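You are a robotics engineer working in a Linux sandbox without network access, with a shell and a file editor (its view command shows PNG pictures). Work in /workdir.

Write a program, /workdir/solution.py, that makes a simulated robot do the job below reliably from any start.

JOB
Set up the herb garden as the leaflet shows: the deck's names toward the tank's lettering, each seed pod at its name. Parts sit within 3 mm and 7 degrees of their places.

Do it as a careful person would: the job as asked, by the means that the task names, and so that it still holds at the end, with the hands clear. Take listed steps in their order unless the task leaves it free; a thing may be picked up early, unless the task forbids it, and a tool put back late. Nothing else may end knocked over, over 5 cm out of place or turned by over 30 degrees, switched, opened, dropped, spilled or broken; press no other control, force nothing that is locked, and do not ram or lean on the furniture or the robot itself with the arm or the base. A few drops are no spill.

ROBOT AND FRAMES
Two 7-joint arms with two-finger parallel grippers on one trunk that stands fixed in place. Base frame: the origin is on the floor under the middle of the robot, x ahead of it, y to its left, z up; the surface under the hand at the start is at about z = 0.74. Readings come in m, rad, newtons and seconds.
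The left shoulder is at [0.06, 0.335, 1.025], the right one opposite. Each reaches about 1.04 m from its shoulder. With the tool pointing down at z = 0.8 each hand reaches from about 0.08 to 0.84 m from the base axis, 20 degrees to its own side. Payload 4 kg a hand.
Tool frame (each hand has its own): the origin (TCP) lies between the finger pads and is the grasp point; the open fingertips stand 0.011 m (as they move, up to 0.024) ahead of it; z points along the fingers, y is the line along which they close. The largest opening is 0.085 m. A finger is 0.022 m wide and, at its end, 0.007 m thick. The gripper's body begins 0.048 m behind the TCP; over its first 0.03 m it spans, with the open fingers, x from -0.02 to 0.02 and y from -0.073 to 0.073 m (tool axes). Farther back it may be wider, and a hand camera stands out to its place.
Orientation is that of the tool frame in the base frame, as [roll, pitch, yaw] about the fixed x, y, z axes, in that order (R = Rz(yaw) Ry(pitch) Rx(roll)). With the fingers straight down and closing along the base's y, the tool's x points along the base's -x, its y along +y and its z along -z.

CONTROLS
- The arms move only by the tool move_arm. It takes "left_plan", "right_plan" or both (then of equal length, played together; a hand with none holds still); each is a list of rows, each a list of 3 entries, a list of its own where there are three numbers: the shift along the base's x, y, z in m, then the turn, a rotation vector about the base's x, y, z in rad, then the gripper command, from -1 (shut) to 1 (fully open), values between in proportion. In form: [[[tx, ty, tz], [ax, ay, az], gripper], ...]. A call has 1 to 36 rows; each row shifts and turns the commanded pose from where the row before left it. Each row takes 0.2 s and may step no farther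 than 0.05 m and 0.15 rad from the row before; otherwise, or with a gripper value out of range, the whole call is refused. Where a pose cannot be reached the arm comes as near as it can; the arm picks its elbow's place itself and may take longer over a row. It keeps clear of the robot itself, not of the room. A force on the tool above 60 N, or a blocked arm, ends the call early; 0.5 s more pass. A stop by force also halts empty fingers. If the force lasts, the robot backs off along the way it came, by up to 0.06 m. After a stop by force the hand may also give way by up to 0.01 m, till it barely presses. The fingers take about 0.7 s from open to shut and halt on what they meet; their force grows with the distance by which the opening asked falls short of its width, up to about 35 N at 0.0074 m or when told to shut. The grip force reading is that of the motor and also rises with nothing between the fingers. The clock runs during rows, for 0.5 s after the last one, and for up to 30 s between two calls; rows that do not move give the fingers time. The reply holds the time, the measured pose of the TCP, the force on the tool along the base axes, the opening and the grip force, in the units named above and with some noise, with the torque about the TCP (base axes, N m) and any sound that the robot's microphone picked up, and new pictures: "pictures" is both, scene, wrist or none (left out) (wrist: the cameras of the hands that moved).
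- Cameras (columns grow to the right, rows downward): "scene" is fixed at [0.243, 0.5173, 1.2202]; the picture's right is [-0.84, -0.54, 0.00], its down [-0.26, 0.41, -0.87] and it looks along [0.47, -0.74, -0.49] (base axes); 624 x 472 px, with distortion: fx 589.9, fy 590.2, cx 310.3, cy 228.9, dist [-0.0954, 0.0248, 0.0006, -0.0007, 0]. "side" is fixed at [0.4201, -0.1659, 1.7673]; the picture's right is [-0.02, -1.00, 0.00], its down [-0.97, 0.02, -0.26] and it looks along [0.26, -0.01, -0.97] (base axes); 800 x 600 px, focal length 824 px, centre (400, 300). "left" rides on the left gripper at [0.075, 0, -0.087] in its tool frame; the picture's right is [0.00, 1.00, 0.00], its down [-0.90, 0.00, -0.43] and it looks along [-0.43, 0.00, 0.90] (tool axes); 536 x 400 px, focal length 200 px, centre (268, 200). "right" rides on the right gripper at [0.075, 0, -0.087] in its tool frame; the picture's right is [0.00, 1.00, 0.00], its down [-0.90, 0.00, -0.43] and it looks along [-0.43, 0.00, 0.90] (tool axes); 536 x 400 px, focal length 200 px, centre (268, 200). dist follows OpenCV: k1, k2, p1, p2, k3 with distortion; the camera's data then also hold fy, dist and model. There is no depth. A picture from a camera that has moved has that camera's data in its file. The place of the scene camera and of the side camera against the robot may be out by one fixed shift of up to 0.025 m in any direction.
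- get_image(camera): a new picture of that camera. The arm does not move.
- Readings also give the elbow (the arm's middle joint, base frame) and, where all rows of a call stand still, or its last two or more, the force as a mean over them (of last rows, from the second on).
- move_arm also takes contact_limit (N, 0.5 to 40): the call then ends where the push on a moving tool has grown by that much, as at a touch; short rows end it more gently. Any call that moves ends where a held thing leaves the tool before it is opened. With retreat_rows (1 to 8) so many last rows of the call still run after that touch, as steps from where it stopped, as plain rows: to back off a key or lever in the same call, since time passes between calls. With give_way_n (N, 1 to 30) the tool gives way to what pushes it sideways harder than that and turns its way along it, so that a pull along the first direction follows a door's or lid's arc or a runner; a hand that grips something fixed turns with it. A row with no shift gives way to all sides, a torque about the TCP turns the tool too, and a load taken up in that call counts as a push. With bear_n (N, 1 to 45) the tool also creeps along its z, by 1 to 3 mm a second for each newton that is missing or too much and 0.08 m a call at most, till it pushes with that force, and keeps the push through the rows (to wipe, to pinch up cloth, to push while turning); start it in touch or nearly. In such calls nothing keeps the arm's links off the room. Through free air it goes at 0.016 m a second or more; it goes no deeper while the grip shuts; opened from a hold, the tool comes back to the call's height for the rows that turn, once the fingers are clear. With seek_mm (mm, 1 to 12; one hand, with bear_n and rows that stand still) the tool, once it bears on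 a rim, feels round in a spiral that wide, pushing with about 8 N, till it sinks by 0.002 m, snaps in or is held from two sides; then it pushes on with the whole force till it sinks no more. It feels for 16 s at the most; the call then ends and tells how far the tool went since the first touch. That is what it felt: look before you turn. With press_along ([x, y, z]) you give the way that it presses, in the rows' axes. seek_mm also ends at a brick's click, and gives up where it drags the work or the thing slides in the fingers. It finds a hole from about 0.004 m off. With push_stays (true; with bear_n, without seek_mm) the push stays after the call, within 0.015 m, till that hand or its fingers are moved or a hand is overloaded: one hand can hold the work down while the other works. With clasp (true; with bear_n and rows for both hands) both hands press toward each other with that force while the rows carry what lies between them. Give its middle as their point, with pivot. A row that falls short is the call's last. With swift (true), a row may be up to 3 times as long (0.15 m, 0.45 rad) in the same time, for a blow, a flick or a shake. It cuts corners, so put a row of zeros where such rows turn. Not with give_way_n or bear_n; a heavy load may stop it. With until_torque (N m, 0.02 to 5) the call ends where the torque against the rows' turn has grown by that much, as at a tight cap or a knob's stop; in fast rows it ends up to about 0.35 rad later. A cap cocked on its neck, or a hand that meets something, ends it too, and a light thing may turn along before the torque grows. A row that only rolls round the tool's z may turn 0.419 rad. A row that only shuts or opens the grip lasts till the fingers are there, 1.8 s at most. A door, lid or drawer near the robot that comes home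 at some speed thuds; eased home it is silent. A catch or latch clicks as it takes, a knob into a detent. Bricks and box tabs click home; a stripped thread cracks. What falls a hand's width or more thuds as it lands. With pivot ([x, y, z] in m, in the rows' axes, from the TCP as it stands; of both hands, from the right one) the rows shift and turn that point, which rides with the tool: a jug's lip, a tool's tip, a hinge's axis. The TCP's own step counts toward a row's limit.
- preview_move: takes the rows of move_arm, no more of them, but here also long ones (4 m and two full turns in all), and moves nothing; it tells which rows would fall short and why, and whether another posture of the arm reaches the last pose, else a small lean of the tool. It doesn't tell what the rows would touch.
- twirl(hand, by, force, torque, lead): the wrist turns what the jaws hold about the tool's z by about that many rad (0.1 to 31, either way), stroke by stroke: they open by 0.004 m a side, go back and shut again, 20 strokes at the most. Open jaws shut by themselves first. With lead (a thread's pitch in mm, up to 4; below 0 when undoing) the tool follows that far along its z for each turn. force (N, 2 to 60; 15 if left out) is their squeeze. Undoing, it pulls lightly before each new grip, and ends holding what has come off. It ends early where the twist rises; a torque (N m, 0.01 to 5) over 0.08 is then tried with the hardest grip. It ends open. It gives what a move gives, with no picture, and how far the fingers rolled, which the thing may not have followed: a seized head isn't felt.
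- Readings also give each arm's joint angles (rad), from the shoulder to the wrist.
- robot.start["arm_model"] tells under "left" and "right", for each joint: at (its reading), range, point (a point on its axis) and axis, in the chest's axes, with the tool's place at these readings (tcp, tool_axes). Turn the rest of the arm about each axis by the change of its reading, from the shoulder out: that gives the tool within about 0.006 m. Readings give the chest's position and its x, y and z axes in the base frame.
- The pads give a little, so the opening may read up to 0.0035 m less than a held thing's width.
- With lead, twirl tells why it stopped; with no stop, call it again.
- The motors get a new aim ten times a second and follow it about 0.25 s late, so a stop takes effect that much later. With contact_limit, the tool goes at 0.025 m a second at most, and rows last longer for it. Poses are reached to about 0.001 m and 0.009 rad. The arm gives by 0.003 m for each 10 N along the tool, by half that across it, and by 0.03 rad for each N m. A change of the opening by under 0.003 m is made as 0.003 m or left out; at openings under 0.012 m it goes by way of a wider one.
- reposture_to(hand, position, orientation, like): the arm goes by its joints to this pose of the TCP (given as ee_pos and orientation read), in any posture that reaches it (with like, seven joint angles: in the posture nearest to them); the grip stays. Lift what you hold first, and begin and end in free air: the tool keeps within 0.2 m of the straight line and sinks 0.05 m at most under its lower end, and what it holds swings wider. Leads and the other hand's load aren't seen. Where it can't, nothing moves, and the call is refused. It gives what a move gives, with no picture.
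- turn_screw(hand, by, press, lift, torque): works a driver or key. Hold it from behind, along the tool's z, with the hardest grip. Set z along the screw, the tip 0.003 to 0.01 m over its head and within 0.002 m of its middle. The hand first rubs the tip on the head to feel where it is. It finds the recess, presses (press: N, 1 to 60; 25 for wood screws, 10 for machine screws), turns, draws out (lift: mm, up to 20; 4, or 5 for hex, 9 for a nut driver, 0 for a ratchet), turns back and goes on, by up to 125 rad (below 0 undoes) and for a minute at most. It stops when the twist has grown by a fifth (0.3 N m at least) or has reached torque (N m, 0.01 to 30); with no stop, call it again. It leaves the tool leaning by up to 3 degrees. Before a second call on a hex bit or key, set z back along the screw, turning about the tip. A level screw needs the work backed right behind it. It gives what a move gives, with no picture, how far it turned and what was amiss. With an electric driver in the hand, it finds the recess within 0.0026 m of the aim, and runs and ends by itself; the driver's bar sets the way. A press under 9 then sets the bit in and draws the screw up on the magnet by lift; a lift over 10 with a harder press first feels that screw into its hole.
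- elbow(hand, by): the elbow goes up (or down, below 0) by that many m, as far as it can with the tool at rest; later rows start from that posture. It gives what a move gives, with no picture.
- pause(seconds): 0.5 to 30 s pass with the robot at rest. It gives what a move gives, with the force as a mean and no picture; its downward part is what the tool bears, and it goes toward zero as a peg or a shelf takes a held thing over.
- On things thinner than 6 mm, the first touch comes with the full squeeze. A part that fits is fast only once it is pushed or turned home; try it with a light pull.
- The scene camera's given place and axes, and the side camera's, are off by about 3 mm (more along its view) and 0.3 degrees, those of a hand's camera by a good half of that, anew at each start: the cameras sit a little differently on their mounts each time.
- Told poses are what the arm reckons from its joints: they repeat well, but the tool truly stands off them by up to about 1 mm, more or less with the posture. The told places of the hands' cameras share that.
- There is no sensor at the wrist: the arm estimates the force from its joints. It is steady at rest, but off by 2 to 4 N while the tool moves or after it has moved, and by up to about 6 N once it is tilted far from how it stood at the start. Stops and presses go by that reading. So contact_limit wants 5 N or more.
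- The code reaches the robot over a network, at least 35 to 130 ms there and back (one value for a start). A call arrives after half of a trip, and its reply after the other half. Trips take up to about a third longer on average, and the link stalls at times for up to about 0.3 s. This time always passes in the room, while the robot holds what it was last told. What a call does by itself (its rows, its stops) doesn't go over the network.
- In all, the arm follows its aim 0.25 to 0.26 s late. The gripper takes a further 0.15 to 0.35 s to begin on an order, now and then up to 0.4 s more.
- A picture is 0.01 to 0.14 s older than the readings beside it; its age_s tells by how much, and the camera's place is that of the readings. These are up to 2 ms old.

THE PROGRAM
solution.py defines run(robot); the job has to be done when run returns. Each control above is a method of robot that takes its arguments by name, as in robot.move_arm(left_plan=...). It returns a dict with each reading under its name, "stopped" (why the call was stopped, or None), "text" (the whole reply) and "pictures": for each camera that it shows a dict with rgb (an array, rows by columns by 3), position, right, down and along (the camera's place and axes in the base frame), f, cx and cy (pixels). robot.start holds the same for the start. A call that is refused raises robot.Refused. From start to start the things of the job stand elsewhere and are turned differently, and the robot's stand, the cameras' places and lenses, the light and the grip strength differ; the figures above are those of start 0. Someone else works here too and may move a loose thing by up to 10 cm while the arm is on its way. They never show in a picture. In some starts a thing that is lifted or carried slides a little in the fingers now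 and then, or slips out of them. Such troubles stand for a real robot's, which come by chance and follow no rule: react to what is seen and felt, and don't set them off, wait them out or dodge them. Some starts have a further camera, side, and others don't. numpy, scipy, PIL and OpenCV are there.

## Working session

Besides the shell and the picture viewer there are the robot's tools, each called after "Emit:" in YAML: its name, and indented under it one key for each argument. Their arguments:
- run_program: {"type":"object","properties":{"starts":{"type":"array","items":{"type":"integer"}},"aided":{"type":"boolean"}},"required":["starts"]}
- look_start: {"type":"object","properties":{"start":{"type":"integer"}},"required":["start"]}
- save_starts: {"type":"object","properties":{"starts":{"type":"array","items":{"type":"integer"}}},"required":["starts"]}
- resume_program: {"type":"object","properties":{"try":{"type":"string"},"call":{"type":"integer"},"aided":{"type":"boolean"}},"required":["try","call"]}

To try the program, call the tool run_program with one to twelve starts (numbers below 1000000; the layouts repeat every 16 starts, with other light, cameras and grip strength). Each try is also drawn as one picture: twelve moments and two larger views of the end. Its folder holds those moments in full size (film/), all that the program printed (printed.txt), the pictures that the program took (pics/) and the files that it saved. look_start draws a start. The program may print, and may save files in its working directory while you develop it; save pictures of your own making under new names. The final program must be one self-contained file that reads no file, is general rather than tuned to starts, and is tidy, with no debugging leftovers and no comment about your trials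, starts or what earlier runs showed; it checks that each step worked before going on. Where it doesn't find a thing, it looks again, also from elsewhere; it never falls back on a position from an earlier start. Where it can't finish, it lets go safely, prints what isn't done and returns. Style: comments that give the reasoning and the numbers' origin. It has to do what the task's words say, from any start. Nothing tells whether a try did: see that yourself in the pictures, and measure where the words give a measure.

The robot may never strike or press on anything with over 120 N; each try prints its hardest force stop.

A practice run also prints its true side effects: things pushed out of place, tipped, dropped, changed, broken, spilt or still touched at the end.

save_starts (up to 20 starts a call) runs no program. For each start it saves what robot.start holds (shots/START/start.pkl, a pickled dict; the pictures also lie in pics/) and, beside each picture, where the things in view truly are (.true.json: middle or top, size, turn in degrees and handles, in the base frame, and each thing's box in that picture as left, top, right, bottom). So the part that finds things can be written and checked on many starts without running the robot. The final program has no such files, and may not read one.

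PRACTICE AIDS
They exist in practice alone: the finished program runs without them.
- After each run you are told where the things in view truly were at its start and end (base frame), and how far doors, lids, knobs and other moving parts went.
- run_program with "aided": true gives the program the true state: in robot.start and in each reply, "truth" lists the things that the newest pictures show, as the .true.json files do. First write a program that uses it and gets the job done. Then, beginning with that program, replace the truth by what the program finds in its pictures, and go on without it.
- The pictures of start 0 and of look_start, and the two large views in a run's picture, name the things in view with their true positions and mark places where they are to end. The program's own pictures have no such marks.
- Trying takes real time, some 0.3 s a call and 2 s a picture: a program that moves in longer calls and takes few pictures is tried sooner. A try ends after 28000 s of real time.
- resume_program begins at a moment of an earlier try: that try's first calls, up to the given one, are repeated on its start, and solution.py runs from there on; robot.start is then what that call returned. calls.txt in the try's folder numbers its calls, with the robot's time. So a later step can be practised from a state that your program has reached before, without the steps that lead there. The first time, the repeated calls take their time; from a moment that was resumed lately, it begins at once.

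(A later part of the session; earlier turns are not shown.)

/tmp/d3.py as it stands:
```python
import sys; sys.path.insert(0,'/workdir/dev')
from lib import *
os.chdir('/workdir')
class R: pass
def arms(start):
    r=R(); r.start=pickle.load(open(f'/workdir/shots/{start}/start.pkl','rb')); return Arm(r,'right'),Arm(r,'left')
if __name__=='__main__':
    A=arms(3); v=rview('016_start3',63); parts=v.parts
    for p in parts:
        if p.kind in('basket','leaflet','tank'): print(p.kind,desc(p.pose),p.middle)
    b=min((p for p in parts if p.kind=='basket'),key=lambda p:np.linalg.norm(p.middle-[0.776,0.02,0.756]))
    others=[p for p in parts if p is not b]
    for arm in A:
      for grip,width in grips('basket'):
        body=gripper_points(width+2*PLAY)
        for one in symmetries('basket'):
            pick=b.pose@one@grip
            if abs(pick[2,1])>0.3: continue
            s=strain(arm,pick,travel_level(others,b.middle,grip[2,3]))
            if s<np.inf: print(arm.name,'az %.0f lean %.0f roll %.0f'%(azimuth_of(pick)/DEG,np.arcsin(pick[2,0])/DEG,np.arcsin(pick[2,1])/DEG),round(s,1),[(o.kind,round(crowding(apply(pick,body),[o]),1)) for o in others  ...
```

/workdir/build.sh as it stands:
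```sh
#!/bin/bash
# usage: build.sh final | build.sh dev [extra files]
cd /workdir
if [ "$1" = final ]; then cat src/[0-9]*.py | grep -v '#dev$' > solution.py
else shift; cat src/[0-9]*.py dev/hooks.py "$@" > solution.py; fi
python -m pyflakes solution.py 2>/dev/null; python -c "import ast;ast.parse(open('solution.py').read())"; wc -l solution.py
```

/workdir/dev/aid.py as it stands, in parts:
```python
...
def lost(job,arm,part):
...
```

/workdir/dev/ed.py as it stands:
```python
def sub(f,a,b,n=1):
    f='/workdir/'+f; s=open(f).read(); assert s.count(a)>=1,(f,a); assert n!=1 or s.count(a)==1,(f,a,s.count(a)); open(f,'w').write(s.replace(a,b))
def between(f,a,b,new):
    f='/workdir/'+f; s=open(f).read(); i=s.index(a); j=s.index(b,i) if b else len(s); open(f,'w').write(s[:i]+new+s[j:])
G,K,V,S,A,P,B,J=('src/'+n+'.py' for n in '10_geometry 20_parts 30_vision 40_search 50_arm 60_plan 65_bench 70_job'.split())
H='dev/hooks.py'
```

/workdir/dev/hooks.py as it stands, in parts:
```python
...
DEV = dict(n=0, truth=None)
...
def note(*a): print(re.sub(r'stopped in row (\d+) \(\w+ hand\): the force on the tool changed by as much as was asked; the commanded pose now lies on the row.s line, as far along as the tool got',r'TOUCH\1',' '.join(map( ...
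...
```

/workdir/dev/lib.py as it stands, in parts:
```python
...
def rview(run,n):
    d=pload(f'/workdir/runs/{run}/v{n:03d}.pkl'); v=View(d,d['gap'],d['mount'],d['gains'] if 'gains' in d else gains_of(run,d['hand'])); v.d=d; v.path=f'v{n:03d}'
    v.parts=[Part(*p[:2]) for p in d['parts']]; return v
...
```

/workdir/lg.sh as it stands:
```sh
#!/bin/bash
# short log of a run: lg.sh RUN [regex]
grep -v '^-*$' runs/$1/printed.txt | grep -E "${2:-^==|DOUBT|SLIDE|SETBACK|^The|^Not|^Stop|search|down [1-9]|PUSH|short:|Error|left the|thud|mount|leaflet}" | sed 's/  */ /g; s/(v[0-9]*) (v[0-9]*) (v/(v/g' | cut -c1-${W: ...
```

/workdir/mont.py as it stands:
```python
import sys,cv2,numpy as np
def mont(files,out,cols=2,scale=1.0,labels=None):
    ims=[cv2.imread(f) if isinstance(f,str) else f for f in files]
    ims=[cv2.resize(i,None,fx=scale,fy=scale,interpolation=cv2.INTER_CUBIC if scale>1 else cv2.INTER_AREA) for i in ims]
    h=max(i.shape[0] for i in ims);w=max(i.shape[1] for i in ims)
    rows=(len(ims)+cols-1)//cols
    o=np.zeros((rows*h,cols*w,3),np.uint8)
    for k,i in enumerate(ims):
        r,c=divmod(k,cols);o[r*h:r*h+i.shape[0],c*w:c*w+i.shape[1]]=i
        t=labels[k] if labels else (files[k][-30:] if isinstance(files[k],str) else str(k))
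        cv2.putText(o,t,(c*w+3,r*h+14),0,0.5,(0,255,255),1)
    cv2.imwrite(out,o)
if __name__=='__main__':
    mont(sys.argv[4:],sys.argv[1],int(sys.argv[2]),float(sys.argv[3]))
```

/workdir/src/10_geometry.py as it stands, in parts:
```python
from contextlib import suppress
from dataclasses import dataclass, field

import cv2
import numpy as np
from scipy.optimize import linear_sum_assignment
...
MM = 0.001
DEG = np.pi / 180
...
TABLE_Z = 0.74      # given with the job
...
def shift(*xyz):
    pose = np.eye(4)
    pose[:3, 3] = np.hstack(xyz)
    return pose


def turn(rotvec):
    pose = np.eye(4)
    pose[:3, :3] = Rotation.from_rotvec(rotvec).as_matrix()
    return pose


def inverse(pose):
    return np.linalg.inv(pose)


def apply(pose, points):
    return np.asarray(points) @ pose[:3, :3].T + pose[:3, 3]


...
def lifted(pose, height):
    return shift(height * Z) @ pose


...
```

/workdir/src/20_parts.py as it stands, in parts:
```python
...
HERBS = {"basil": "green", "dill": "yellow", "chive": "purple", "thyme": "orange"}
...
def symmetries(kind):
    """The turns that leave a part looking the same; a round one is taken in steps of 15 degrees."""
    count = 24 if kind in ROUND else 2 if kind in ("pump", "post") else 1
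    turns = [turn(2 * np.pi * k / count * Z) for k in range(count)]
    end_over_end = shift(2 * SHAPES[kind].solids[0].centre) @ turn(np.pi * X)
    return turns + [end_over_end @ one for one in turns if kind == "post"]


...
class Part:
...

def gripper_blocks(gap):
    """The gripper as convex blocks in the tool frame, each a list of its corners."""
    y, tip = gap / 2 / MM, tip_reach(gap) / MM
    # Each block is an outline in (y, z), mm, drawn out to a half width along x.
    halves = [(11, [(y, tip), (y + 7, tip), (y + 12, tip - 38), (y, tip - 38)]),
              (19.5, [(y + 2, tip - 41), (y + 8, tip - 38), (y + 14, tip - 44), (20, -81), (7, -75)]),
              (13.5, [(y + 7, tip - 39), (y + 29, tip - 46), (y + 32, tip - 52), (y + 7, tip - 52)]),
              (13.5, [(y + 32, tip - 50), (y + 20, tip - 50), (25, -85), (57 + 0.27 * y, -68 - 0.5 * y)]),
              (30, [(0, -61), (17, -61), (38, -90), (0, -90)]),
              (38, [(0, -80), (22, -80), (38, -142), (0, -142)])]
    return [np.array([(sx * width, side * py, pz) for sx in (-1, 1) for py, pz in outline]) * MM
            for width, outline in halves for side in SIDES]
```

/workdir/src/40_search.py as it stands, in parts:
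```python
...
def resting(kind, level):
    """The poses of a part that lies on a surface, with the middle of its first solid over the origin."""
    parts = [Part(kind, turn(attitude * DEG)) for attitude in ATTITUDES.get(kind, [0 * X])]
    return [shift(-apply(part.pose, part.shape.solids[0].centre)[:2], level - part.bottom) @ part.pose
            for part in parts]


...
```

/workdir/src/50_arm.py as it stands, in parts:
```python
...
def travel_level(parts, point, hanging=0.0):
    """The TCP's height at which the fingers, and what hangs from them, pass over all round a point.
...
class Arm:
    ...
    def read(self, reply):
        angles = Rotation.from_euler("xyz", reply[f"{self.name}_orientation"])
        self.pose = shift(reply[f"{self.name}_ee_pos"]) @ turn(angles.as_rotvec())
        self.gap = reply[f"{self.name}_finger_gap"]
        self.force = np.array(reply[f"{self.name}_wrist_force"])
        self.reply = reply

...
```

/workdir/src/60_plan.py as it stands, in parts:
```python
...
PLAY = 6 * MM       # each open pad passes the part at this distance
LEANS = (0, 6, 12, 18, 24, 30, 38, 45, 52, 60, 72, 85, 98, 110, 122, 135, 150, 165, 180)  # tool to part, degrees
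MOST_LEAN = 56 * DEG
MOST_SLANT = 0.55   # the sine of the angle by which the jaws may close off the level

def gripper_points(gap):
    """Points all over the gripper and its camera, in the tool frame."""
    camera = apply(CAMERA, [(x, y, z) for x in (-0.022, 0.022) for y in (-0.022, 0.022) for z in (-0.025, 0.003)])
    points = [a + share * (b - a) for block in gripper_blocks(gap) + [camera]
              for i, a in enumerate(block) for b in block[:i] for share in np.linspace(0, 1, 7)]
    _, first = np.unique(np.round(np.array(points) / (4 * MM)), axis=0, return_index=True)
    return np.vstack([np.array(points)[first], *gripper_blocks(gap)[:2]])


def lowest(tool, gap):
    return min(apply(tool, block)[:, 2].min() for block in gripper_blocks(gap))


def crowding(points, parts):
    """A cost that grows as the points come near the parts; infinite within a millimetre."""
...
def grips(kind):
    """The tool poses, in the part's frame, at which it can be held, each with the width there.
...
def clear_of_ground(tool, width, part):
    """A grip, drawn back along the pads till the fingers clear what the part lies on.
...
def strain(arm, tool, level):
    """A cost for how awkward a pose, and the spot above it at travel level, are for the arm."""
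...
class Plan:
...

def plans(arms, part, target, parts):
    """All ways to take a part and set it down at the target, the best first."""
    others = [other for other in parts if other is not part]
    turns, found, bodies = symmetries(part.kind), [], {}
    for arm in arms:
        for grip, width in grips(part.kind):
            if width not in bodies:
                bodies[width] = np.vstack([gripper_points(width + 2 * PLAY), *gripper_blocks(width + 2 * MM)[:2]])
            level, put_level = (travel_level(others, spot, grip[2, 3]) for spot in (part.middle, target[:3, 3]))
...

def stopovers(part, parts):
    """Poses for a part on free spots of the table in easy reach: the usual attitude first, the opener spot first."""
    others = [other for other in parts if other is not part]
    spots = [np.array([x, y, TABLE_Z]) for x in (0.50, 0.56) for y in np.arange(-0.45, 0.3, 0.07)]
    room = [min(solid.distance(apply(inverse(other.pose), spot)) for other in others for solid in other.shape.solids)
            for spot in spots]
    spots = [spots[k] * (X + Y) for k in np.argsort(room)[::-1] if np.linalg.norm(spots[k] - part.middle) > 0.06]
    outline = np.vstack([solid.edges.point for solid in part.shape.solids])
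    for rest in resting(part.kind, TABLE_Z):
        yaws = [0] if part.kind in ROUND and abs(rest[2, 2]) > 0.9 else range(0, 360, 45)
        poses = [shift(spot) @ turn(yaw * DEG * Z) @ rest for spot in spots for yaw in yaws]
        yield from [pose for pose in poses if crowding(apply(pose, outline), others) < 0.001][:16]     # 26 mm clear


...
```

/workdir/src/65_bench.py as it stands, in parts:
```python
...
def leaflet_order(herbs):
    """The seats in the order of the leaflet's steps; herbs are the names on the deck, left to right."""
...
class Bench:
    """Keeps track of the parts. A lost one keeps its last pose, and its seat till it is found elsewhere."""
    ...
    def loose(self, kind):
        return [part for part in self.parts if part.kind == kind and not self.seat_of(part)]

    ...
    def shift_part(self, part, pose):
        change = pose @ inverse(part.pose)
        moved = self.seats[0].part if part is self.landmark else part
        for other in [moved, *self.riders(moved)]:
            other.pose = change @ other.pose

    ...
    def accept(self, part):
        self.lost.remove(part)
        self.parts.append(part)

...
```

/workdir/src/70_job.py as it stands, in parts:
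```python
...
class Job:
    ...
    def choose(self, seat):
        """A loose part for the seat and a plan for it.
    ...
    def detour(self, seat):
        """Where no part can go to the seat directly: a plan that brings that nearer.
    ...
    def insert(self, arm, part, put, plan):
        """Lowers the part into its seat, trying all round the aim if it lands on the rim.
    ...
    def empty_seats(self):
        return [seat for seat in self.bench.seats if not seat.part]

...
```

```bash
cd /workdir && python - <<'E'
import sys; sys.path.insert(0,'dev')
from ed import *
sub(P,"LEANS = (0, 6, 12, 18, 24, 30, 38, 45, 52, 60, 72, 85, 98, 110, 122, 135, 150, 165, 180)  # tool to part, degrees",
"# Of the tool against the part, in degrees. 129 and 135 are half way from upside down to lying on the side.\nLEANS = (0, 6, 12, 18, 24, 30, 38, 45, 52, 60, 72, 85, 98, 110, 120, 129, 135, 150, 165, 180)")
E
cat > /tmp/d8.py <<'E'
import sys,time; sys.path.insert(0,'/workdir/dev'); sys.path.insert(0,'/tmp')
from d3 import *
import lib; lib.note=lambda *a:None; lib.vs=lib.dpose=lambda *a:''
def bench_of(v):
    b=Bench(); b.parts=v.parts; b.lost=[Part(*p) for p in v.d['lost']]
    b.seats=leaflet_order([k for k,_ in v.d['seats'] if k in HERBS])
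    for s,(k,pose) in zip(b.seats,v.d['seats']):
        if pose is not None: s.part=next(p for p in b.parts+b.lost if p.kind==k and np.allclose(p.pose,pose))
    return b
def chain(j,seat,part,maxn=5):
    out=[]
    for _ in range(maxn):
        t0=time.time()
        d=j.choose(seat)
        if d: out.append(f'SEAT {d[1].cost:.1f}'); return out
        r=j.detour(seat)
        if not r: out.append('DEAD'); return out
        r[0].pose=r[1].goal; out.append(f"{r[0].kind}->{np.arccos(np.clip(r[0].pose[2,2],-1,1))/DEG:.0f}({time.time()-t0:.0f}s)")
    return out+['LOOP']
if __name__=='__main__':
    v=rview('018_start1',67); j=Job.__new__(Job); j.right,j.left=j.arms=arms(1); j.bench=b=bench_of(v)
    j.feasible=lambda part,o:o[0] if o else None
    p=b.lost[0]; print(p.kind)
    rests=resting('basket',TABLE_Z); b.accept(p)
    for spot in ((0.5,-0.1),(0.72,0.05),(0.80,0.06)):
        p.pose=shift(*spot,0)@rests[2]
        print(spot,chain(j,j.empty_seats()[0],p))
E
python /tmp/d8.py
```

```text
basket
(0.5, -0.1) ['basket->78(57s)', 'SEAT 5.9']
(0.72, 0.05) ['basket->78(51s)', 'SEAT 5.9']
(0.8, 0.06) ['basket->78(49s)', 'SEAT 5.9']
```

```bash
cd /workdir && grep -n "^== basil\|^== dome" runs/018_start3/printed.txt | head -3; grep -n -o "(v0[789][0-9])== basil\|(v0[0-9]*).*== basil" runs/018_start3/printed.txt | head; cat > /tmp/d9.py <<'E'
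import sys; sys.path.insert(0,'/tmp')
from d8 import *
for n in range(70,110):
    v=rview('018_start3',n)
    if sum(p is not None for k,p in v.d['seats'])==7 and not v.d['lost'] and not v.d['held']: break
print(n)
j=Job.__new__(Job); j.right,j.left=j.arms=arms(3); j.bench=b=bench_of(v)
j.feasible=lambda part,o:o[0] if o else None
seat=j.empty_seats()[0]; p=b.loose(seat.kind)[0]; print(p.kind)
rests=resting(p.kind,TABLE_Z)
for spot,yaw,r in (((0.46,-0.45),0,1),((0.46,-0.45),90,1),((0.46,-0.45),180,1),((0.46,-0.45),270,1),((0.46,-0.45),0,2)):
    p.pose=shift(*spot,0)@turn(yaw*DEG*Z)@rests[r]
    print(spot,yaw,r,chain(j,seat,p),flush=True)
E
python /tmp/d9.py
```

```text
141:== basil  right cost 2.9 az 30 lean 12 tw 29 st 0.374 -> az 57 lean 12 tw 20 st 0.667 634.7
150:== basil  right cost 2.8 az 120 lean -12 tw 120 st 0.364 -> az 162 lean -12 tw 125 st 0.671 670.4
224:== dome  right cost 0.9 az 30 lean 12 tw 18 st 0.658 -> az 57 lean 12 tw 20 st 0.668 913.0
80
basil
(0.46, -0.45) 0 1 ['SEAT 6.6']
(0.46, -0.45) 90 1 ['SEAT 9.7']
(0.46, -0.45) 180 1 ['SEAT 6.8']
(0.46, -0.45) 270 1 ['SEAT 7.1']
Still running in the background as job /tmp/bash_jobs.1000/e4d2f24249d3 (pid 6111).
```

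```bash
cat /tmp/bash_jobs.1000/e4d2f24249d3/stdout | tail -3
```

```text
(0.46, -0.45) 180 1 ['SEAT 6.8']
(0.46, -0.45) 270 1 ['SEAT 7.1']
(0.46, -0.45) 0 2 ['basil->180(121s)', 'basil->180(131s)', 'basil->180(131s)', 'basil->180(131s)', 'basil->180(143s)', 'LOOP']
```

```bash
cd /workdir && python - <<'E'
import sys; sys.path.insert(0,'dev')
from ed import *
a=open(P).read()
i=a.index("def plans(arms"); j=a.index("def stopovers")
new='''def put_options(arm, goals, held, width, body, others, level):
    """Of the poses to set a held part down in, those that the hand has room for, each with its cost."""
    for goal in goals:
        # Where the fingertips would meet the table before a lying part does, it falls the last few mm.
        fall = max(0, TABLE_Z + 3 * MM - lowest(goal @ held, width))
        goal = lifted(goal, fall)
        cost = strain(arm, goal @ held, level) + fall / (2 * MM) if fall < 8 * MM else np.inf
        if cost < np.inf:
            cost += crowding(apply(lifted(goal @ held, 4 * MM), body), others)
        if cost < np.inf:
            yield cost, goal


def plans(arms, part, target, parts):
    """All ways to take a part and set it down at the target, the best first."""
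    others = [other for other in parts if other is not part]
    turns, found = symmetries(part.kind), []
    goals = [target @ one for one in turns if one[2, 2] > 0]
    for arm, (grip, width) in product(arms, grips(part.kind)):
        body, puts = open_gripper_points(width), {}
        pick_level, put_level = (travel_level(others, spot, grip[2, 3]) for spot in (part.middle, target[:3, 3]))
        for start in (part.pose @ one for one in turns):
            pick = start @ grip
            usable = abs(pick[2, 1]) < MOST_SLANT and strain(arm, pick, pick_level) < np.inf
            pick = clear_of_ground(pick, width, part) if usable else None
            if pick is None:
                continue
            held = inverse(start) @ pick
            key = tuple(np.round(held[:3, 3] / MM))
            if key not in puts:
                puts[key] = list(put_options(arm, goals, held, width, body, others, put_level))
            if puts[key]:
                # Level jaws are preferred, and a wrist that has little to turn.
                twist = arm.twist(pick)
                cost = (strain(arm, pick, pick_level) + crowding(apply(pick, body), others)
                        + 8 * pick[2, 1] ** 2 + 0.1 * abs(twist - arm.twist(arm.aim)))
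                found += [Plan(cost + put_cost + 0.2 * abs(arm.twist(goal @ held) - twist), arm, width, start, goal, held)
                          for put_cost, goal in puts[key] if cost < np.inf]
    return sorted(found, key=lambda plan: plan.cost)


'''
open(P,'w').write(a[:i]+new+a[j:])
sub(P,"def gripper_points(gap):","@cache\ndef gripper_points(gap):")
sub(P,"def lowest(tool, gap):",'''def open_gripper_points(width):
    """The room that the gripper needs to open round a part."""
    return np.vstack([gripper_points(width + 2 * PLAY), *gripper_blocks(width + 2 * MM)[:2]])


def lowest(tool, gap):''')
sub(G,"from dataclasses import dataclass, field\n","from dataclasses import dataclass, field\nfrom functools import lru_cache\nfrom itertools import product\n")
sub(P,"@cache\n","@lru_cache\n")
sub(K,"def gripper_blocks(gap):","@lru_cache\ndef gripper_blocks(gap):")
E
grep -n "gripper_blocks(" src/*.py; sed -i 's/^for spot,yaw,r in .*/for spot,yaw,r in (((0.46,-0.45),0,0),((0.46,-0.45),90,1),((0.46,-0.45),0,2)):/' /tmp/d9.py; time python /tmp/d9.py; time python /tmp/d8.py
```

```text
src/20_parts.py:93:def gripper_blocks(gap):
src/30_vision.py:44:        for block in gripper_blocks(self.gap):
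src/60_plan.py:33:    points = [a + share * (b - a) for block in gripper_blocks(gap) + [camera]
src/60_plan.py:36:    return np.vstack([np.array(points)[first], *gripper_blocks(gap)[:2]])
src/60_plan.py:41:    return np.vstack([gripper_points(width + 2 * PLAY), *gripper_blocks(width + 2 * MM)[:2]])
src/60_plan.py:45:    return min(apply(tool, block)[:, 2].min() for block in gripper_blocks(gap))
80
basil
(0.46, -0.45) 0 0 ['SEAT 2.9']
(0.46, -0.45) 90 1 ['SEAT 9.7']
(0.46, -0.45) 0 2 ['basil->90(37s)', 'SEAT 6.9']
basket
(0.5, -0.1) ['basket->78(41s)', 'SEAT 5.9']
(0.72, 0.05) ['basket->78(41s)', 'SEAT 5.9']
(0.8, 0.06) ['basket->78(39s)', 'SEAT 5.9']
real	0m42.060s
user	0m41.186s
sys	0m0.157s

real	2m7.663s
user	2m6.253s
sys	0m0.090s
```

```bash
cd /workdir && cat > dev/gmove.py <<'E'

_put=Job.put
def _put2(self,part,plan,hold,seat):
    rng=DEV.setdefault('rng2',np.random.default_rng(int(abs(self.left.robot.start['left_ee_pos'][0])*1e5)))
    done=DEV.setdefault('moved',set())
    if id(seat) not in done:
        done.add(id(seat))
        if rng.random()<0.35:
            L=self.bench.landmark; d=rng.choice([0.008,0.02,0.05,0.09]); a=rng.uniform(np.pi/2,3*np.pi/2); r=rng.uniform(-1,1)*d*150
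            note("PUSH garden before",part.kind,f"{d*1000:.0f} mm dir {a/DEG:.0f} turn {r:.0f}")
            self.bench.shift_part(L,shift(d*np.cos(a),d*np.sin(a),0)@L.pose@turn(r*DEG*Z))
    return _put(self,part,plan,hold,seat)
Job.put=_put2
E
./build.sh dev dev/gmove.py
```

```text
1678 solution.py
```

Emit:
run_program:
  starts: [2,6,7,8]
  aided: true

```text
start 2: the program ran to its end; ended at 1498 s after 855 calls; force stops 0; side effects: none; picture: runs/019_start2/film.png
truly, at the start (base frame, m): garden tank middle [0.698, -0.124, 0.77], turned -88.0 degrees; water pump middle [0.538, 0.049, 0.763], turned -111.0 degrees; planting deck middle [0.527, -0.14, 0.754], turned -93.0 degrees; grow basket middle [0.666, 0.053, 0.759], turned -113.0 degrees; basil pod middle [0.529, -0.459, 0.764], turned -69.0 degrees; grow dome middle [0.606, -0.337, 0.758], turned -61.0 degrees; grow basket middle [0.67, 0.149, 0.759], turned -64.0 degrees; dill pod middle [0.533, -0.337, 0.764], turned -85.0 degrees; grow dome middle [0.611, -0.447, 0.758], turned -100.0 degrees; grow basket middle [0.784, 0.053, 0.759], turned -72.0 degrees; chive pod middle [0.484, -0.338, 0.764], turned -73.0 degrees; grow dome middle [0.683, -0.354, 0.758], turned -118.0 degrees; grow basket middle [0.817, 0.123, 0.759], turned -126.0 degrees; thyme pod middle [0.547, -0.388, 0.764], turned -97.0 degrees; grow dome middle [0.764, -0.47, 0.758], turned -97.0 degrees; lamp post middle [0.61, 0.111, 0.747], turned 4.0 degrees
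truly, at the end (base frame, m): garden tank middle [0.698, -0.124, 0.77], turned -88.0 degrees; water pump middle [0.684, -0.125, 0.767], turned -88.0 degrees; planting deck middle [0.685, -0.125, 0.807], turned -88.0 degrees; grow basket middle [0.695, -0.222, 0.795], turned -133.0 degrees; basil pod middle [0.686, -0.027, 0.804], turned -38.0 degrees; grow dome middle [0.695, -0.221, 0.822], turned -43.0 degrees; grow basket middle [0.693, -0.165, 0.795], turned -178.0 degrees; dill pod middle [0.689, -0.085, 0.804], turned -38.0 degrees; grow dome middle [0.692, -0.165, 0.822], turned -67.0 degrees; grow basket middle [0.689, -0.085, 0.795], turned -102.0 degrees; chive pod middle [0.693, -0.166, 0.804], turned -45.0 degrees; grow dome middle [0.689, -0.084, 0.822], turned -111.0 degrees; grow basket middle [0.686, -0.027, 0.795], turned -153.0 degrees; thyme pod middle [0.695, -0.222, 0.804], turned -76.0 degrees; grow dome middle [0.686, -0.027, 0.822], turned -65.0 degrees; lamp post middle [0.752, -0.122, 0.845], turned -88.0 degrees
)  (v188) search hood m0.91 n498 seated [752.3 -123.2 901.8 | 2.9 0.7 -87.6]
The garden is set up.

start 6: the program ran to its end; ended at 938 s after 615 calls; force stops 0; side effects: none; picture: runs/019_start6/film.png
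truly, at the start (base frame, m): garden tank middle [0.72, -0.154, 0.77], turned -121.0 degrees; water pump middle [0.462, 0.066, 0.763], turned -111.0 degrees; planting deck middle [0.498, -0.145, 0.754], turned -90.0 degrees; grow basket middle [0.634, 0.035, 0.759], turned -89.0 degrees; basil pod middle [0.551, -0.467, 0.764], turned -97.0 degrees; grow dome middle [0.614, -0.36, 0.758], turned -109.0 degrees; grow basket middle [0.652, 0.094, 0.759], turned -77.0 degrees; dill pod middle [0.555, -0.347, 0.764], turned -89.0 degrees; grow dome middle [0.639, -0.464, 0.758], turned -96.0 degrees; grow basket middle [0.78, 0.036, 0.759], turned -66.0 degrees; chive pod middle [0.46, -0.375, 0.764], turned -110.0 degrees; grow dome middle [0.698, -0.363, 0.758], turned -90.0 degrees; grow basket middle [0.721, 0.113, 0.759], turned -108.0 degrees; thyme pod middle [0.552, -0.392, 0.764], turned -105.0 degrees; grow dome middle [0.779, -0.424, 0.758], turned -102.0 degrees; lamp post middle [0.562, 0.144, 0.747], turned 9.0 degrees
truly, at the end (base frame, m): garden tank middle [0.72, -0.154, 0.77], turned -121.0 degrees; water pump middle [0.709, -0.148, 0.767], turned -121.0 degrees; planting deck middle [0.709, -0.148, 0.807], turned -121.0 degrees; grow basket middle [0.663, -0.235, 0.795], turned -103.0 degrees; basil pod middle [0.765, -0.068, 0.804], turned -67.0 degrees; grow dome middle [0.663, -0.235, 0.822], turned -96.0 degrees; grow basket middle [0.692, -0.185, 0.795], turned -76.0 degrees; dill pod middle [0.734, -0.116, 0.804], turned -88.0 degrees; grow dome middle [0.692, -0.184, 0.822], turned -84.0 degrees; grow basket middle [0.765, -0.068, 0.795], turned -64.0 degrees; chive pod middle [0.692, -0.185, 0.804], turned -95.0 degrees; grow dome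 middle [0.735, -0.115, 0.822], turned -61.0 degrees; grow basket middle [0.735, -0.116, 0.795], turned -106.0 degrees; thyme pod middle [0.663, -0.236, 0.804], turned -90.0 degrees; grow dome middle [0.765, -0.069, 0.822], turned -72.0 degrees; lamp post middle [0.767, -0.182, 0.845], turned 59.0 degrees
 (v135) search hood m0.94 n498 seated [765.9 -182.9 902.2 | 3.3 -0.2 -120.7]
The garden is set up.

start 7: the program ran to its end; ended at 2045 s after 1319 calls; force stops 0; side effects: none; picture: runs/019_start7/film.png
truly, at the start (base frame, m): garden tank middle [0.7, -0.185, 0.77], turned -91.0 degrees; water pump middle [0.504, 0.059, 0.763], turned -79.0 degrees; planting deck middle [0.529, -0.169, 0.754], turned -80.0 degrees; grow basket middle [0.653, 0.041, 0.759], turned -103.0 degrees; basil pod middle [0.451, -0.383, 0.764], turned -98.0 degrees; grow dome middle [0.612, -0.363, 0.758], turned -83.0 degrees; grow basket middle [0.645, 0.144, 0.759], turned -80.0 degrees; dill pod middle [0.526, -0.343, 0.764], turned -100.0 degrees; grow dome middle [0.619, -0.443, 0.758], turned -76.0 degrees; grow basket middle [0.739, 0.058, 0.759], turned -81.0 degrees; chive pod middle [0.475, -0.339, 0.764], turned -91.0 degrees; grow dome middle [0.742, -0.368, 0.758], turned -97.0 degrees; grow basket middle [0.818, 0.076, 0.759], turned -62.0 degrees; thyme pod middle [0.541, -0.408, 0.764], turned -75.0 degrees; grow dome middle [0.752, -0.466, 0.758], turned -93.0 degrees; lamp post middle [0.578, 0.137, 0.747], turned -10.0 degrees
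truly, at the end (base frame, m): garden tank middle [0.7, -0.185, 0.77], turned -91.0 degrees; water pump middle [0.687, -0.186, 0.767], turned 89.0 degrees; planting deck middle [0.686, -0.186, 0.807], turned -91.0 degrees; grow basket middle [0.69, -0.284, 0.795], turned -131.0 degrees; basil pod middle [0.694, -0.088, 0.804], turned -80.0 degrees; grow dome middle [0.691, -0.227, 0.822], turned -64.0 degrees; grow basket middle [0.691, -0.227, 0.795], turned -83.0 degrees; dill pod middle [0.694, -0.145, 0.804], turned -156.0 degrees; grow dome middle [0.694, -0.145, 0.822], turned -47.0 degrees; grow basket middle [0.694, -0.145, 0.795], turned -68.0 degrees; chive pod middle [0.691, -0.227, 0.804], turned -77.0 degrees; grow dome middle [0.69, -0.284, 0.822], turned 149.0 degrees; grow basket middle [0.694, -0.088, 0.795], turned -78.0 degrees; thyme pod middle [0.689, -0.284, 0.804], turned -59.0 degrees; grow dome middle [0.695, -0.088, 0.822], turned -46.0 degrees; lamp post middle [0.821, -0.188, 0.803], turned -91.0 degrees
0 n0  <[-821. 188. -723.] yaw 0.0/-91 tilt 0.0/94 z 0.79>
Not found: post
Not in place: post, hood

start 8: the program ran to its end; ended at 940 s after 649 calls; force stops 0; side effects: none; picture: runs/019_start8/film.png
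truly, at the start (base frame, m): garden tank middle [0.713, -0.165, 0.77], turned -76.0 degrees; water pump middle [0.462, 0.039, 0.763], turned -95.0 degrees; planting deck middle [0.493, -0.175, 0.754], turned -91.0 degrees; grow basket middle [0.794, 0.024, 0.759], turned -86.0 degrees; basil pod middle [0.46, -0.429, 0.764], turned -94.0 degrees; grow dome middle [0.598, -0.364, 0.758], turned -50.0 degrees; grow basket middle [0.649, 0.06, 0.759], turned -112.0 degrees; dill pod middle [0.536, -0.354, 0.764], turned -74.0 degrees; grow dome middle [0.586, -0.456, 0.758], turned -87.0 degrees; grow basket middle [0.847, -0.024, 0.759], turned -88.0 degrees; chive pod middle [0.483, -0.351, 0.764], turned -96.0 degrees; grow dome middle [0.738, -0.369, 0.758], turned -83.0 degrees; grow basket middle [0.613, 0.168, 0.759], turned -114.0 degrees; thyme pod middle [0.651, -0.444, 0.764], turned -78.0 degrees; grow dome middle [0.757, -0.445, 0.758], turned -57.0 degrees; lamp post middle [0.52, 0.087, 0.747], turned 9.0 degrees
truly, at the end (base frame, m): garden tank middle [0.712, -0.166, 0.77], turned -76.0 degrees; water pump middle [0.7, -0.169, 0.767], turned -76.0 degrees; planting deck middle [0.699, -0.169, 0.807], turned -76.0 degrees; grow basket middle [0.695, -0.129, 0.795], turned -119.0 degrees; basil pod middle [0.68, -0.073, 0.804], turned -56.0 degrees; grow dome middle [0.728, -0.263, 0.822], turned -52.0 degrees; grow basket middle [0.728, -0.263, 0.795], turned -142.0 degrees; dill pod middle [0.695, -0.129, 0.804], turned -59.0 degrees; grow dome middle [0.713, -0.205, 0.822], turned -57.0 degrees; grow basket middle [0.681, -0.072, 0.795], turned -52.0 degrees; chive pod middle [0.713, -0.206, 0.804], turned -81.0 degrees; grow dome middle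 [0.695, -0.128, 0.822], turned -54.0 degrees; grow basket middle [0.714, -0.206, 0.795], turned -100.0 degrees; thyme pod middle [0.728, -0.263, 0.804], turned -65.0 degrees; grow dome middle [0.681, -0.072, 0.822], turned -33.0 degrees; lamp post middle [0.766, -0.153, 0.845], turned 104.0 degrees
)  (v130) search hood m0.99 n507 seated [764.3 -152.7 901.4 | 2.8 0.0 -76.2]
The garden is set up.
```

```bash
cd /workdir && for r in 2 6 7 8; do echo "--- $r"; W=140 ./lg.sh 019_start$r 'PUSH|DETOUR|^The|^Not|^No |^Stop|DROP|Error|search (deck|tank)|thud' | tail -n +2 | head -60; done
```

```text
--- 2
PUSH garden before deck 8 mm dir 252 turn 0
PUSH garden before basket 50 mm dir 192 turn 5
The basket: the garden isn't where it was.
 search deck m0.14 n95 seated <[-48.6 -6.1 0.5] yaw -81.9/-88 tilt 0.0/0 z 0.793>
 search deck m0.86 n299 seated <[ 0.8 -0.5 0.5] yaw -87.7/-88 tilt 0.0/0 z 0.793>
PUSH garden before basket 8 mm dir 211 turn -0
PUSH garden before basil 20 mm dir 174 turn -1
The basil: the garden isn't where it was.
 search deck m0.22 n33 seated <[-19.1 0. 0.5] yaw -88.2/-88 tilt 0.0/0 z 0.793>
 search deck m0.99 n258 seated <[ 0.8 -0.7 0.5] yaw -87.6/-88 tilt 0.0/0 z 0.793>
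PUSH garden before chive 50 mm dir 264 turn 5
The chive: the garden isn't where it was.
 search deck m0.19 n85 seated <[ -1.2 -50.1 0.5] yaw -82.2/-88 tilt 0.0/0 z 0.793>
 search deck m0.77 n292 seated <[ 0.8 -0.5 0.5] yaw -87.6/-88 tilt 0.0/0 z 0.793>
No way was found to take the basket to its place.
== basket DETOUR right cost 9.6 az 90 lean 51 tw 61 st 0.641 -> az 90 lean -51 tw 52 st 0.618 732.7
PUSH garden before thyme 20 mm dir 169 turn 1
The thyme: the garden isn't where it was.
 search deck m0.11 n67 seated <[-19.4 0.5 0.5] yaw -86.7/-88 tilt 0.0/0 z 0.793>
 search deck m0.98 n257 seated <[ 1. -0.6 0.5] yaw -87.6/-88 tilt 0.0/0 z 0.793>
PUSH garden before dome 20 mm dir 220 turn -2
The dome: the garden isn't where it was.
 search deck m0.00 n103 seated <[-14.7 -14. 0.5] yaw -88.8/-88 tilt 0.0/0 z 0.793>
 search deck m0.98 n253 seated <[ 0.7 -0.6 0.5] yaw -87.7/-88 tilt 0.0/0 z 0.793>
PUSH garden before post 20 mm dir 105 turn -1
The post: the garden isn't where it was.
 search deck m0.96 n134 seated <[-0.4 -0.7 0.5] yaw -87.8/-88 tilt 0.0/0 z 0.793>
The garden is set up.
--- 6
PUSH garden before basket 8 mm dir 96 turn -1
PUSH garden before thyme 50 mm dir 169 turn -2
The thyme: the garden isn't where it was.
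 search deck m0.03 n60 seated <[-50.2 10.3 0.5] yaw -123.2/-121 tilt 0.0/0 z 0.793>
 search deck m0.98 n272 seated <[ 0.2 -0.1 0.5] yaw -120.9/-121 tilt 0.0/0 z 0.793>
PUSH garden before dome 90 mm dir 208 turn 8
The dome: the garden isn't where it was.
 search deck m0.03 n70 seated <[-77.9 -42.6 0.5] yaw -111.2/-121 tilt 0.0/0 z 0.793>
 search deck m0.96 n232 seated <[-0.2 0.2 0.5] yaw -120.9/-121 tilt 0.0/0 z 0.793>
PUSH garden before hood 8 mm dir 259 turn 1
The garden is set up.
--- 7
PUSH garden before pump 20 mm dir 234 turn 3
The pump: the garden isn't where it was.
 search tank m0.06 n71 seated <[-11.5 -14. -0. ] yaw -88.2/-91 tilt 0.0/0 z 0.74>
 search tank m0.91 n232 seated <[ 0.2 -1.7 -0. ] yaw -90.9/-91 tilt 0.0/0 z 0.74>
PUSH garden before basket 20 mm dir 260 turn -2
The basket: the garden isn't where it was.
 search deck m0.35 n74 seated <[ -0.7 -19.8 0.5] yaw -91.3/-91 tilt 0.0/0 z 0.793>
 search deck m0.84 n393 seated <[ 0.6 -1. 0.5] yaw -90.9/-91 tilt 0.0/0 z 0.793>
PUSH garden before basket 90 mm dir 222 turn -6
The basket: the garden isn't where it was.
 search deck m0.90 n156 seated <[-0. 0.3 0.5] yaw -91.3/-91 tilt 0.0/0 z 0.793>
PUSH garden before basil 20 mm dir 137 turn -2
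The basil: the garden isn't where it was.
 search deck m0.94 n130 seated <[0.9 0. 0.5] yaw -91.0/-91 tilt 0.0/0 z 0.793>
The dill: it left the fingers.
PUSH garden before thyme 50 mm dir 188 turn -1
The thyme: the garden isn't where it was.
 search deck m0.07 n111 seated <[-49.5 -5.7 0.5] yaw -91.1/-91 tilt 0.0/0 z 0.793>
 search deck m0.99 n256 seated <[ 0.8 -0.8 0.5] yaw -90.9/-91 tilt 0.0/0 z 0.793>
PUSH garden before dome 20 mm dir 192 turn -0
The dome: the garden isn't where it was.
 search deck m0.18 n83 seated <[-19.4 -0.6 0.5] yaw -90.9/-91 tilt 0.0/0 z 0.793>
 search deck m0.97 n262 seated <[ 0.8 -1. 0.5] yaw -90.9/-91 tilt 0.0/0 z 0.793>
PUSH garden before dome 8 mm dir 119 turn 0
The dome: it left the fingers.
== dome DETOUR right cost 4.1 az 90 lean 45 tw 79 st 0.657 -> az 90 lean -45 tw 80 st 0.477 1170.2
The post: it doesn't go in.
 search deck m0.96 n223 seated <[ 0.7 -1.4 0.5] yaw -90.9/-91 tilt 0.0/0 z 0.793>
No way was found to take the post to its place.
No way was found to take the post to its place.
No way was found to take the post to its place.
Not found: post
Not in place: post, hood
--- 8
PUSH garden before pump 8 mm dir 252 turn -0
PUSH garden before basket 8 mm dir 250 turn 1
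PUSH garden before basket 8 mm dir 197 turn -1
PUSH garden before dome 90 mm dir 213 turn -0
The dome: the garden isn't where it was.
 search deck m0.10 n205 seated <[-73.3 -47.7 0.5] yaw -76.3/-76 tilt 0.0/0 z 0.793>
 search deck m0.97 n257 seated <[-0. -0. 0.5] yaw -76.2/-76 tilt 0.0/0 z 0.793>
The hood: it left the fingers.
The garden is set up.
```

```bash
cd /workdir && sed -n '/^== post/,$p' runs/019_start7/printed.txt | grep -v '^$' | sed 's/  */ /g' | cut -c1-230 | head -90
```

```text
== post left cost 4.6 az 80 lean -38 tw 110 st 0.564 -> az 359 lean 52 tw 52 st 0.679 1291.2
 (v171) refit post m1.00 n94 [-0.1 -0.2 -0. ][ 0. -0. -0.1] <[-0.3 0.2 -0. ] yaw -9.8/-10 tilt 90.0/90 z 0.74>
 (v172) refit post m0.91 n53 [1. 0.4 0. ][-0. 0. 0.3] <[ 0.2 0.7 -0. ] yaw -9.5/-10 tilt 90.0/90 z 0.74>
 gap 0.022 39.2
 (v173) held post m0.00 n23 [0. 0. 0.][-0. -0. -0.] <[-0. 1.1 -0.1] yaw -9.4/-10 tilt 90.0/90 z 0.982> was <[-0. 1.1 -0.1] yaw -9.4/-10 tilt 90.0/90 z 0.982>
 (v174) held post m0.89 n72 [-1.1 -1.5 1.8][0.4 0.2 0.4] <[ 0.9 1.4 -1.5] yaw -90.5/-91 tilt 0.4/0 z 0.867> was <[0.3 0.6 0.5] yaw -90.5/-91 tilt 0.2/0 z 0.867>
 refit deck m0.84 n8 [ 1.5 -0. 0. ][ 0. -0. -0.4] <[ 1.6 -1.3 0.5] yaw -91.3/-91 tilt 0.0/0 z 0.793>
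 refit tank m0.93 n41 [ 0.7 1.1 -0. ][-0. 0. 0.9] <[ 0.1 -0.7 -0. ] yaw -90.0/-91 tilt 0.0/0 z 0.74>
 (v175) held post m0.87 n72 [-2.1 -0.6 -2.1][ 0.1 -1.3 0.3] <[-0.9 0.6 0.9] yaw -90.3/-90 tilt 1.4/0 z 0.806> was <[0.2 0.3 1.3] yaw -90.2/-90 tilt 0.1/0 z 0.806>
 refit deck m0.29 n6 [-0.4 0. -0. ][ 0. 0. -0.1] <[ 0.4 -0.1 0.5] yaw -90.1/-91 tilt 0.0/0 z 0.793>
 refit tank m0.81 n26 [-1.8 0.1 -0. ][-0. -0. -0.] <[-1.7 -0.6 -0. ] yaw -90.0/-91 tilt 0.0/0 z 0.74>
 down 0 short 0 [-0. -0.1 0.6][-0.4 -0.4 -0.4] <[-1. 0.4 -0.1] yaw -90.0/-90 tilt 0.0/1 z 0.765>
 (v176) refit post m0.82 n79 [1. 0.7 0. ][ 0. 0. -0.1] <[-0.5 1.1 -0. ] yaw -90.1/-91 tilt 0.0/0 z 0.765>
 (v177) (v178) (v179) search post m0.78 n85 <[ 3.7 0.4 -1. ] yaw -91.1/-91 tilt 2.4/0 z 0.765>
 options 16
== post right cost 0.8 az 359 lean 20 tw -28 st 0.630 -> az 0 lean 18 tw -27 st 0.640 1355.5
 (v180) refit post m0.79 n102 [ 0.1 -0.8 0. ][ 0. -0. 0.8] <[ 3.8 -0.4 -1. ] yaw -90.3/-91 tilt 2.4/0 z 0.765>
 (v181) refit post m0.71 n97 [-0.2 0.4 0. ][ 0. -0. 0.4] <[ 3.6 -0. -1. ] yaw -89.8/-91 tilt 2.4/0 z 0.765>
 gap 0.022 39.8
 (v182) held post m0.73 n69 [-0.5 0.8 0.4][-0.2 0.2 -0. ] <[ 3.6 -1.9 -1.4] yaw -90.0/-91 tilt 2.3/0 z 0.864> was SLIDE tool [-3.7 -1.4 -2.2] tilt 2.2/0
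 (v183) held post m0.83 n67 [-5.3 -0. -0.6][ 0. -1.4 0. ] <[ 0.8 -0.8 -2.4] yaw -90.3/-91 tilt 1.3/2 z 0.864> was SLIDE tool [-3.4 -0.8 -2.5] tilt 0.2/2
 refit deck m0.87 n110 [ 2.1 -1.6 -0. ][-0. 0. -1.1] <[ 1.1 -1.6 0.5] yaw -91.1/-91 tilt 0.0/0 z 0.793>
 refit tank m0.87 n169 [-0.4 0.6 0. ][ 0. 0. -0.1] <[ 0.1 -1.9 -0. ] yaw -91.2/-91 tilt 0.0/0 z 0.74>
 (v184) held post m0.78 n68 [1.9 1.4 0.8][-0.4 1. -0.1] <[ 5. -1.7 -1.2] yaw -91.2/-92 tilt 1.3/2 z 0.808> was SLIDE tool [-3.8 -0.8 -2.3] tilt 0.2/2
 refit deck m0.88 n96 [-0.1 -0.5 -0. ][-0. -0. 0.2] <[ 0.6 -1.6 0.5] yaw -91.0/-91 tilt 0.0/0 z 0.793>
 refit tank m0.77 n145 [-0.3 0.1 0. ][ 0. 0. -0.] <[-0.3 -2.2 -0. ] yaw -91.0/-91 tilt 0.0/0 z 0.74>
 ! right 1391.2 TOUCH8 []
 ! right 1394.0 TOUCH7 []
 down 0 short 0 [-0.4 -0.2 33.6][ 0.2 -0.2 -0.2] <[ 3.5 -1.2 -34.9] yaw -91.0/-92 tilt 0.1/2 z 0.8>
 ! right 1400.5 TOUCH6 []
 ! right 1403.4 TOUCH7 []
 down 1 short 0 [-0. 1.1 36.8][-0.4 -0. 0.4] <[ 3.5 -1.2 -37.9] yaw -91.0/-91 tilt 0.1/3 z 0.803>
 ! right 1407.8 TOUCH6 []
 ! right 1410.3 TOUCH6 []
 down 2 short 0 [ 0.5 -0.5 37.1][-0. 0.2 -0.1] <[ 3.5 -0.2 -38.9] yaw -91.0/-91 tilt 0.1/3 z 0.803>
 ! right 1417.1 TOUCH6 []
 ! right 1419.9 TOUCH7 []
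 down 3 short 0 [ 1.3 0.7 33.4][-0. 0. -0.1] <[ 2.5 -1.2 -34.9] yaw -91.0/-91 tilt 0.1/3 z 0.8>
 ! right 1426.8 TOUCH6 []
 ! right 1429.8 TOUCH8 []
 down 4 short 0 [-0.8 -0. 37.1][-0.2 0.3 0.3] <[ 5.5 -1.2 -38.9] yaw -91.0/-91 tilt 0.1/3 z 0.803>
 ! right 1436.9 TOUCH8 []
 ! right 1439.8 TOUCH8 []
 down 5 short 0 [ 1.9 0.1 33.5][0.1 0. 0.3] <[ 2.5 -1.2 -34.9] yaw -91.0/-91 tilt 0.1/3 z 0.799>
 ! right 1446.8 TOUCH7 []
 ! right 1449.5 TOUCH7 []
 down 6 short 0 [-0.1 2.1 37.2][0.2 0.3 0.2] <[ 4.5 -3.2 -38.9] yaw -91.0/-91 tilt 0.1/3 z 0.803>
 ! right 1456.4 TOUCH6 []
 ! right 1459.3 TOUCH7 []
 down 7 short 0 [-1. -1.7 37.1][-0.4 -0.1 0.3] <[ 5.5 0.8 -38.9] yaw -91.0/-91 tilt 0.1/3 z 0.803>
 ! right 1466.7 TOUCH9 []
 ! right 1469.5 TOUCH7 []
 down 8 short 0 [ 2. 0.4 33.3][-0.1 0.2 -0. ] <[ 2.5 -1.2 -34.9] yaw -91.0/-91 tilt 0.1/3 z 0.799>
 ! right 1476.2 TOUCH7 []
 ! right 1479.1 TOUCH7 []
 down 9 short 0 [-1.1 1.2 37.1][-0.1 0.2 -0. ] <[ 5.5 -2.2 -38.9] yaw -91.0/-91 tilt 0.1/3 z 0.803>
 ! right 1486.7 TOUCH9 []
 ! right 1489.6 TOUCH8 []
 down 10 short 0 [ 1.4 -1.1 33.9][-0.4 -0.2 0.2] <[ 2.5 0.8 -34.9] yaw -91.0/-91 tilt 0.1/3 z 0.8>
 ! right 1496.7 TOUCH8 []
 ! right 1499.7 TOUCH8 []
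 down 11 short 0 [ 1.4 1.9 33.3][-0.1 -0.2 0. ] <[ 2.5 -3.2 -34.9] yaw -91.0/-91 tilt 0.1/3 z 0.8>
 ! right 1506.4 TOUCH7 []
 ! right 1509.4 TOUCH7 []
 down 12 short 0 [-1.2 -0.9 37.2][-0.1 -0.1 0. ] <[ 5.5 -0.2 -38.9] yaw -91.0/-91 tilt 0.1/3 z 0.803>
 ! right 1515.0 TOUCH9 []
 ! right 1517.8 TOUCH7 []
 down 13 short 0 [ 3.1 -0.2 33.2][-0.1 -0. 0. ] <[ 1.5 -0.2 -34.9] yaw -91.0/-91 tilt 0.1/3 z 0.799>
 ! right 1524.6 TOUCH7 []
 ! right 1527.5 TOUCH8 []
 down 14 short 0 [-1. 2. 37.2][-0.1 0.2 0.1] <[ 5.5 -3.2 -38.9] yaw -91.0/-91 tilt 0.1/3 z 0.803>
 ! right 1534.3 TOUCH6 []
 ! right 1537.0 TOUCH7 []
 down 15 short 0 [-0.3 -2. 37.2][ 0.1 -0.1 -0. ] <[ 4.5 0.8 -38.9] yaw -91.0/-91 tilt 0.1/3 z 0.803>
 ! right 1544.1 TOUCH8 []
 ! right 1547.0 TOUCH7 []
 down 16 short 0 [ 2.3 1.3 33.3][ 0.1 -0.1 0. ] <[ 2.5 -2.2 -34.9] yaw -91.0/-91 tilt 0.1/3 z 0.799>
 ! right 1553.6 TOUCH6 []
 ! right 1556.4 TOUCH7 []
 down 17 short 0 [-2.9 1.2 37.5][-0.3 -0.3 -0.4] <[ 6.5 -2.2 -38.9] yaw -91.0/-91 tilt 0.1/3 z 0.803>
 ! right 1563.6 TOUCH9 []
 ! right 1566.5 TOUCH8 []
 down 18 short 0 [ 1.5 -1.8 33.4][ 0.4 -0.1 -0.4] <[ 2.5 -0.2 -34.9] yaw -91.0/-91 tilt 0.1/3 z 0.799>
 ! right 1570.9 TOUCH7 []
 ! right 1573.5 TOUCH6 []
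 down 19 short 0 [ 0.5 3.2 37.1][0.1 0. 0.1] <[ 3.5 -4.2 -38.9] yaw -91.0/-91 tilt 0.1/3 z 0.803>
 ! right 1577.3 TOUCH7 []
 ! right 1580.2 TOUCH8 []
 down 20 short 0 [-1.6 -2.4 37.3][ 0.1 -0.1 -0.4] <[ 6.5 0.8 -38.9] yaw -91.0/-91 tilt 0.1/3 z 0.803>
 ! right 1587.3 TOUCH9 []
```

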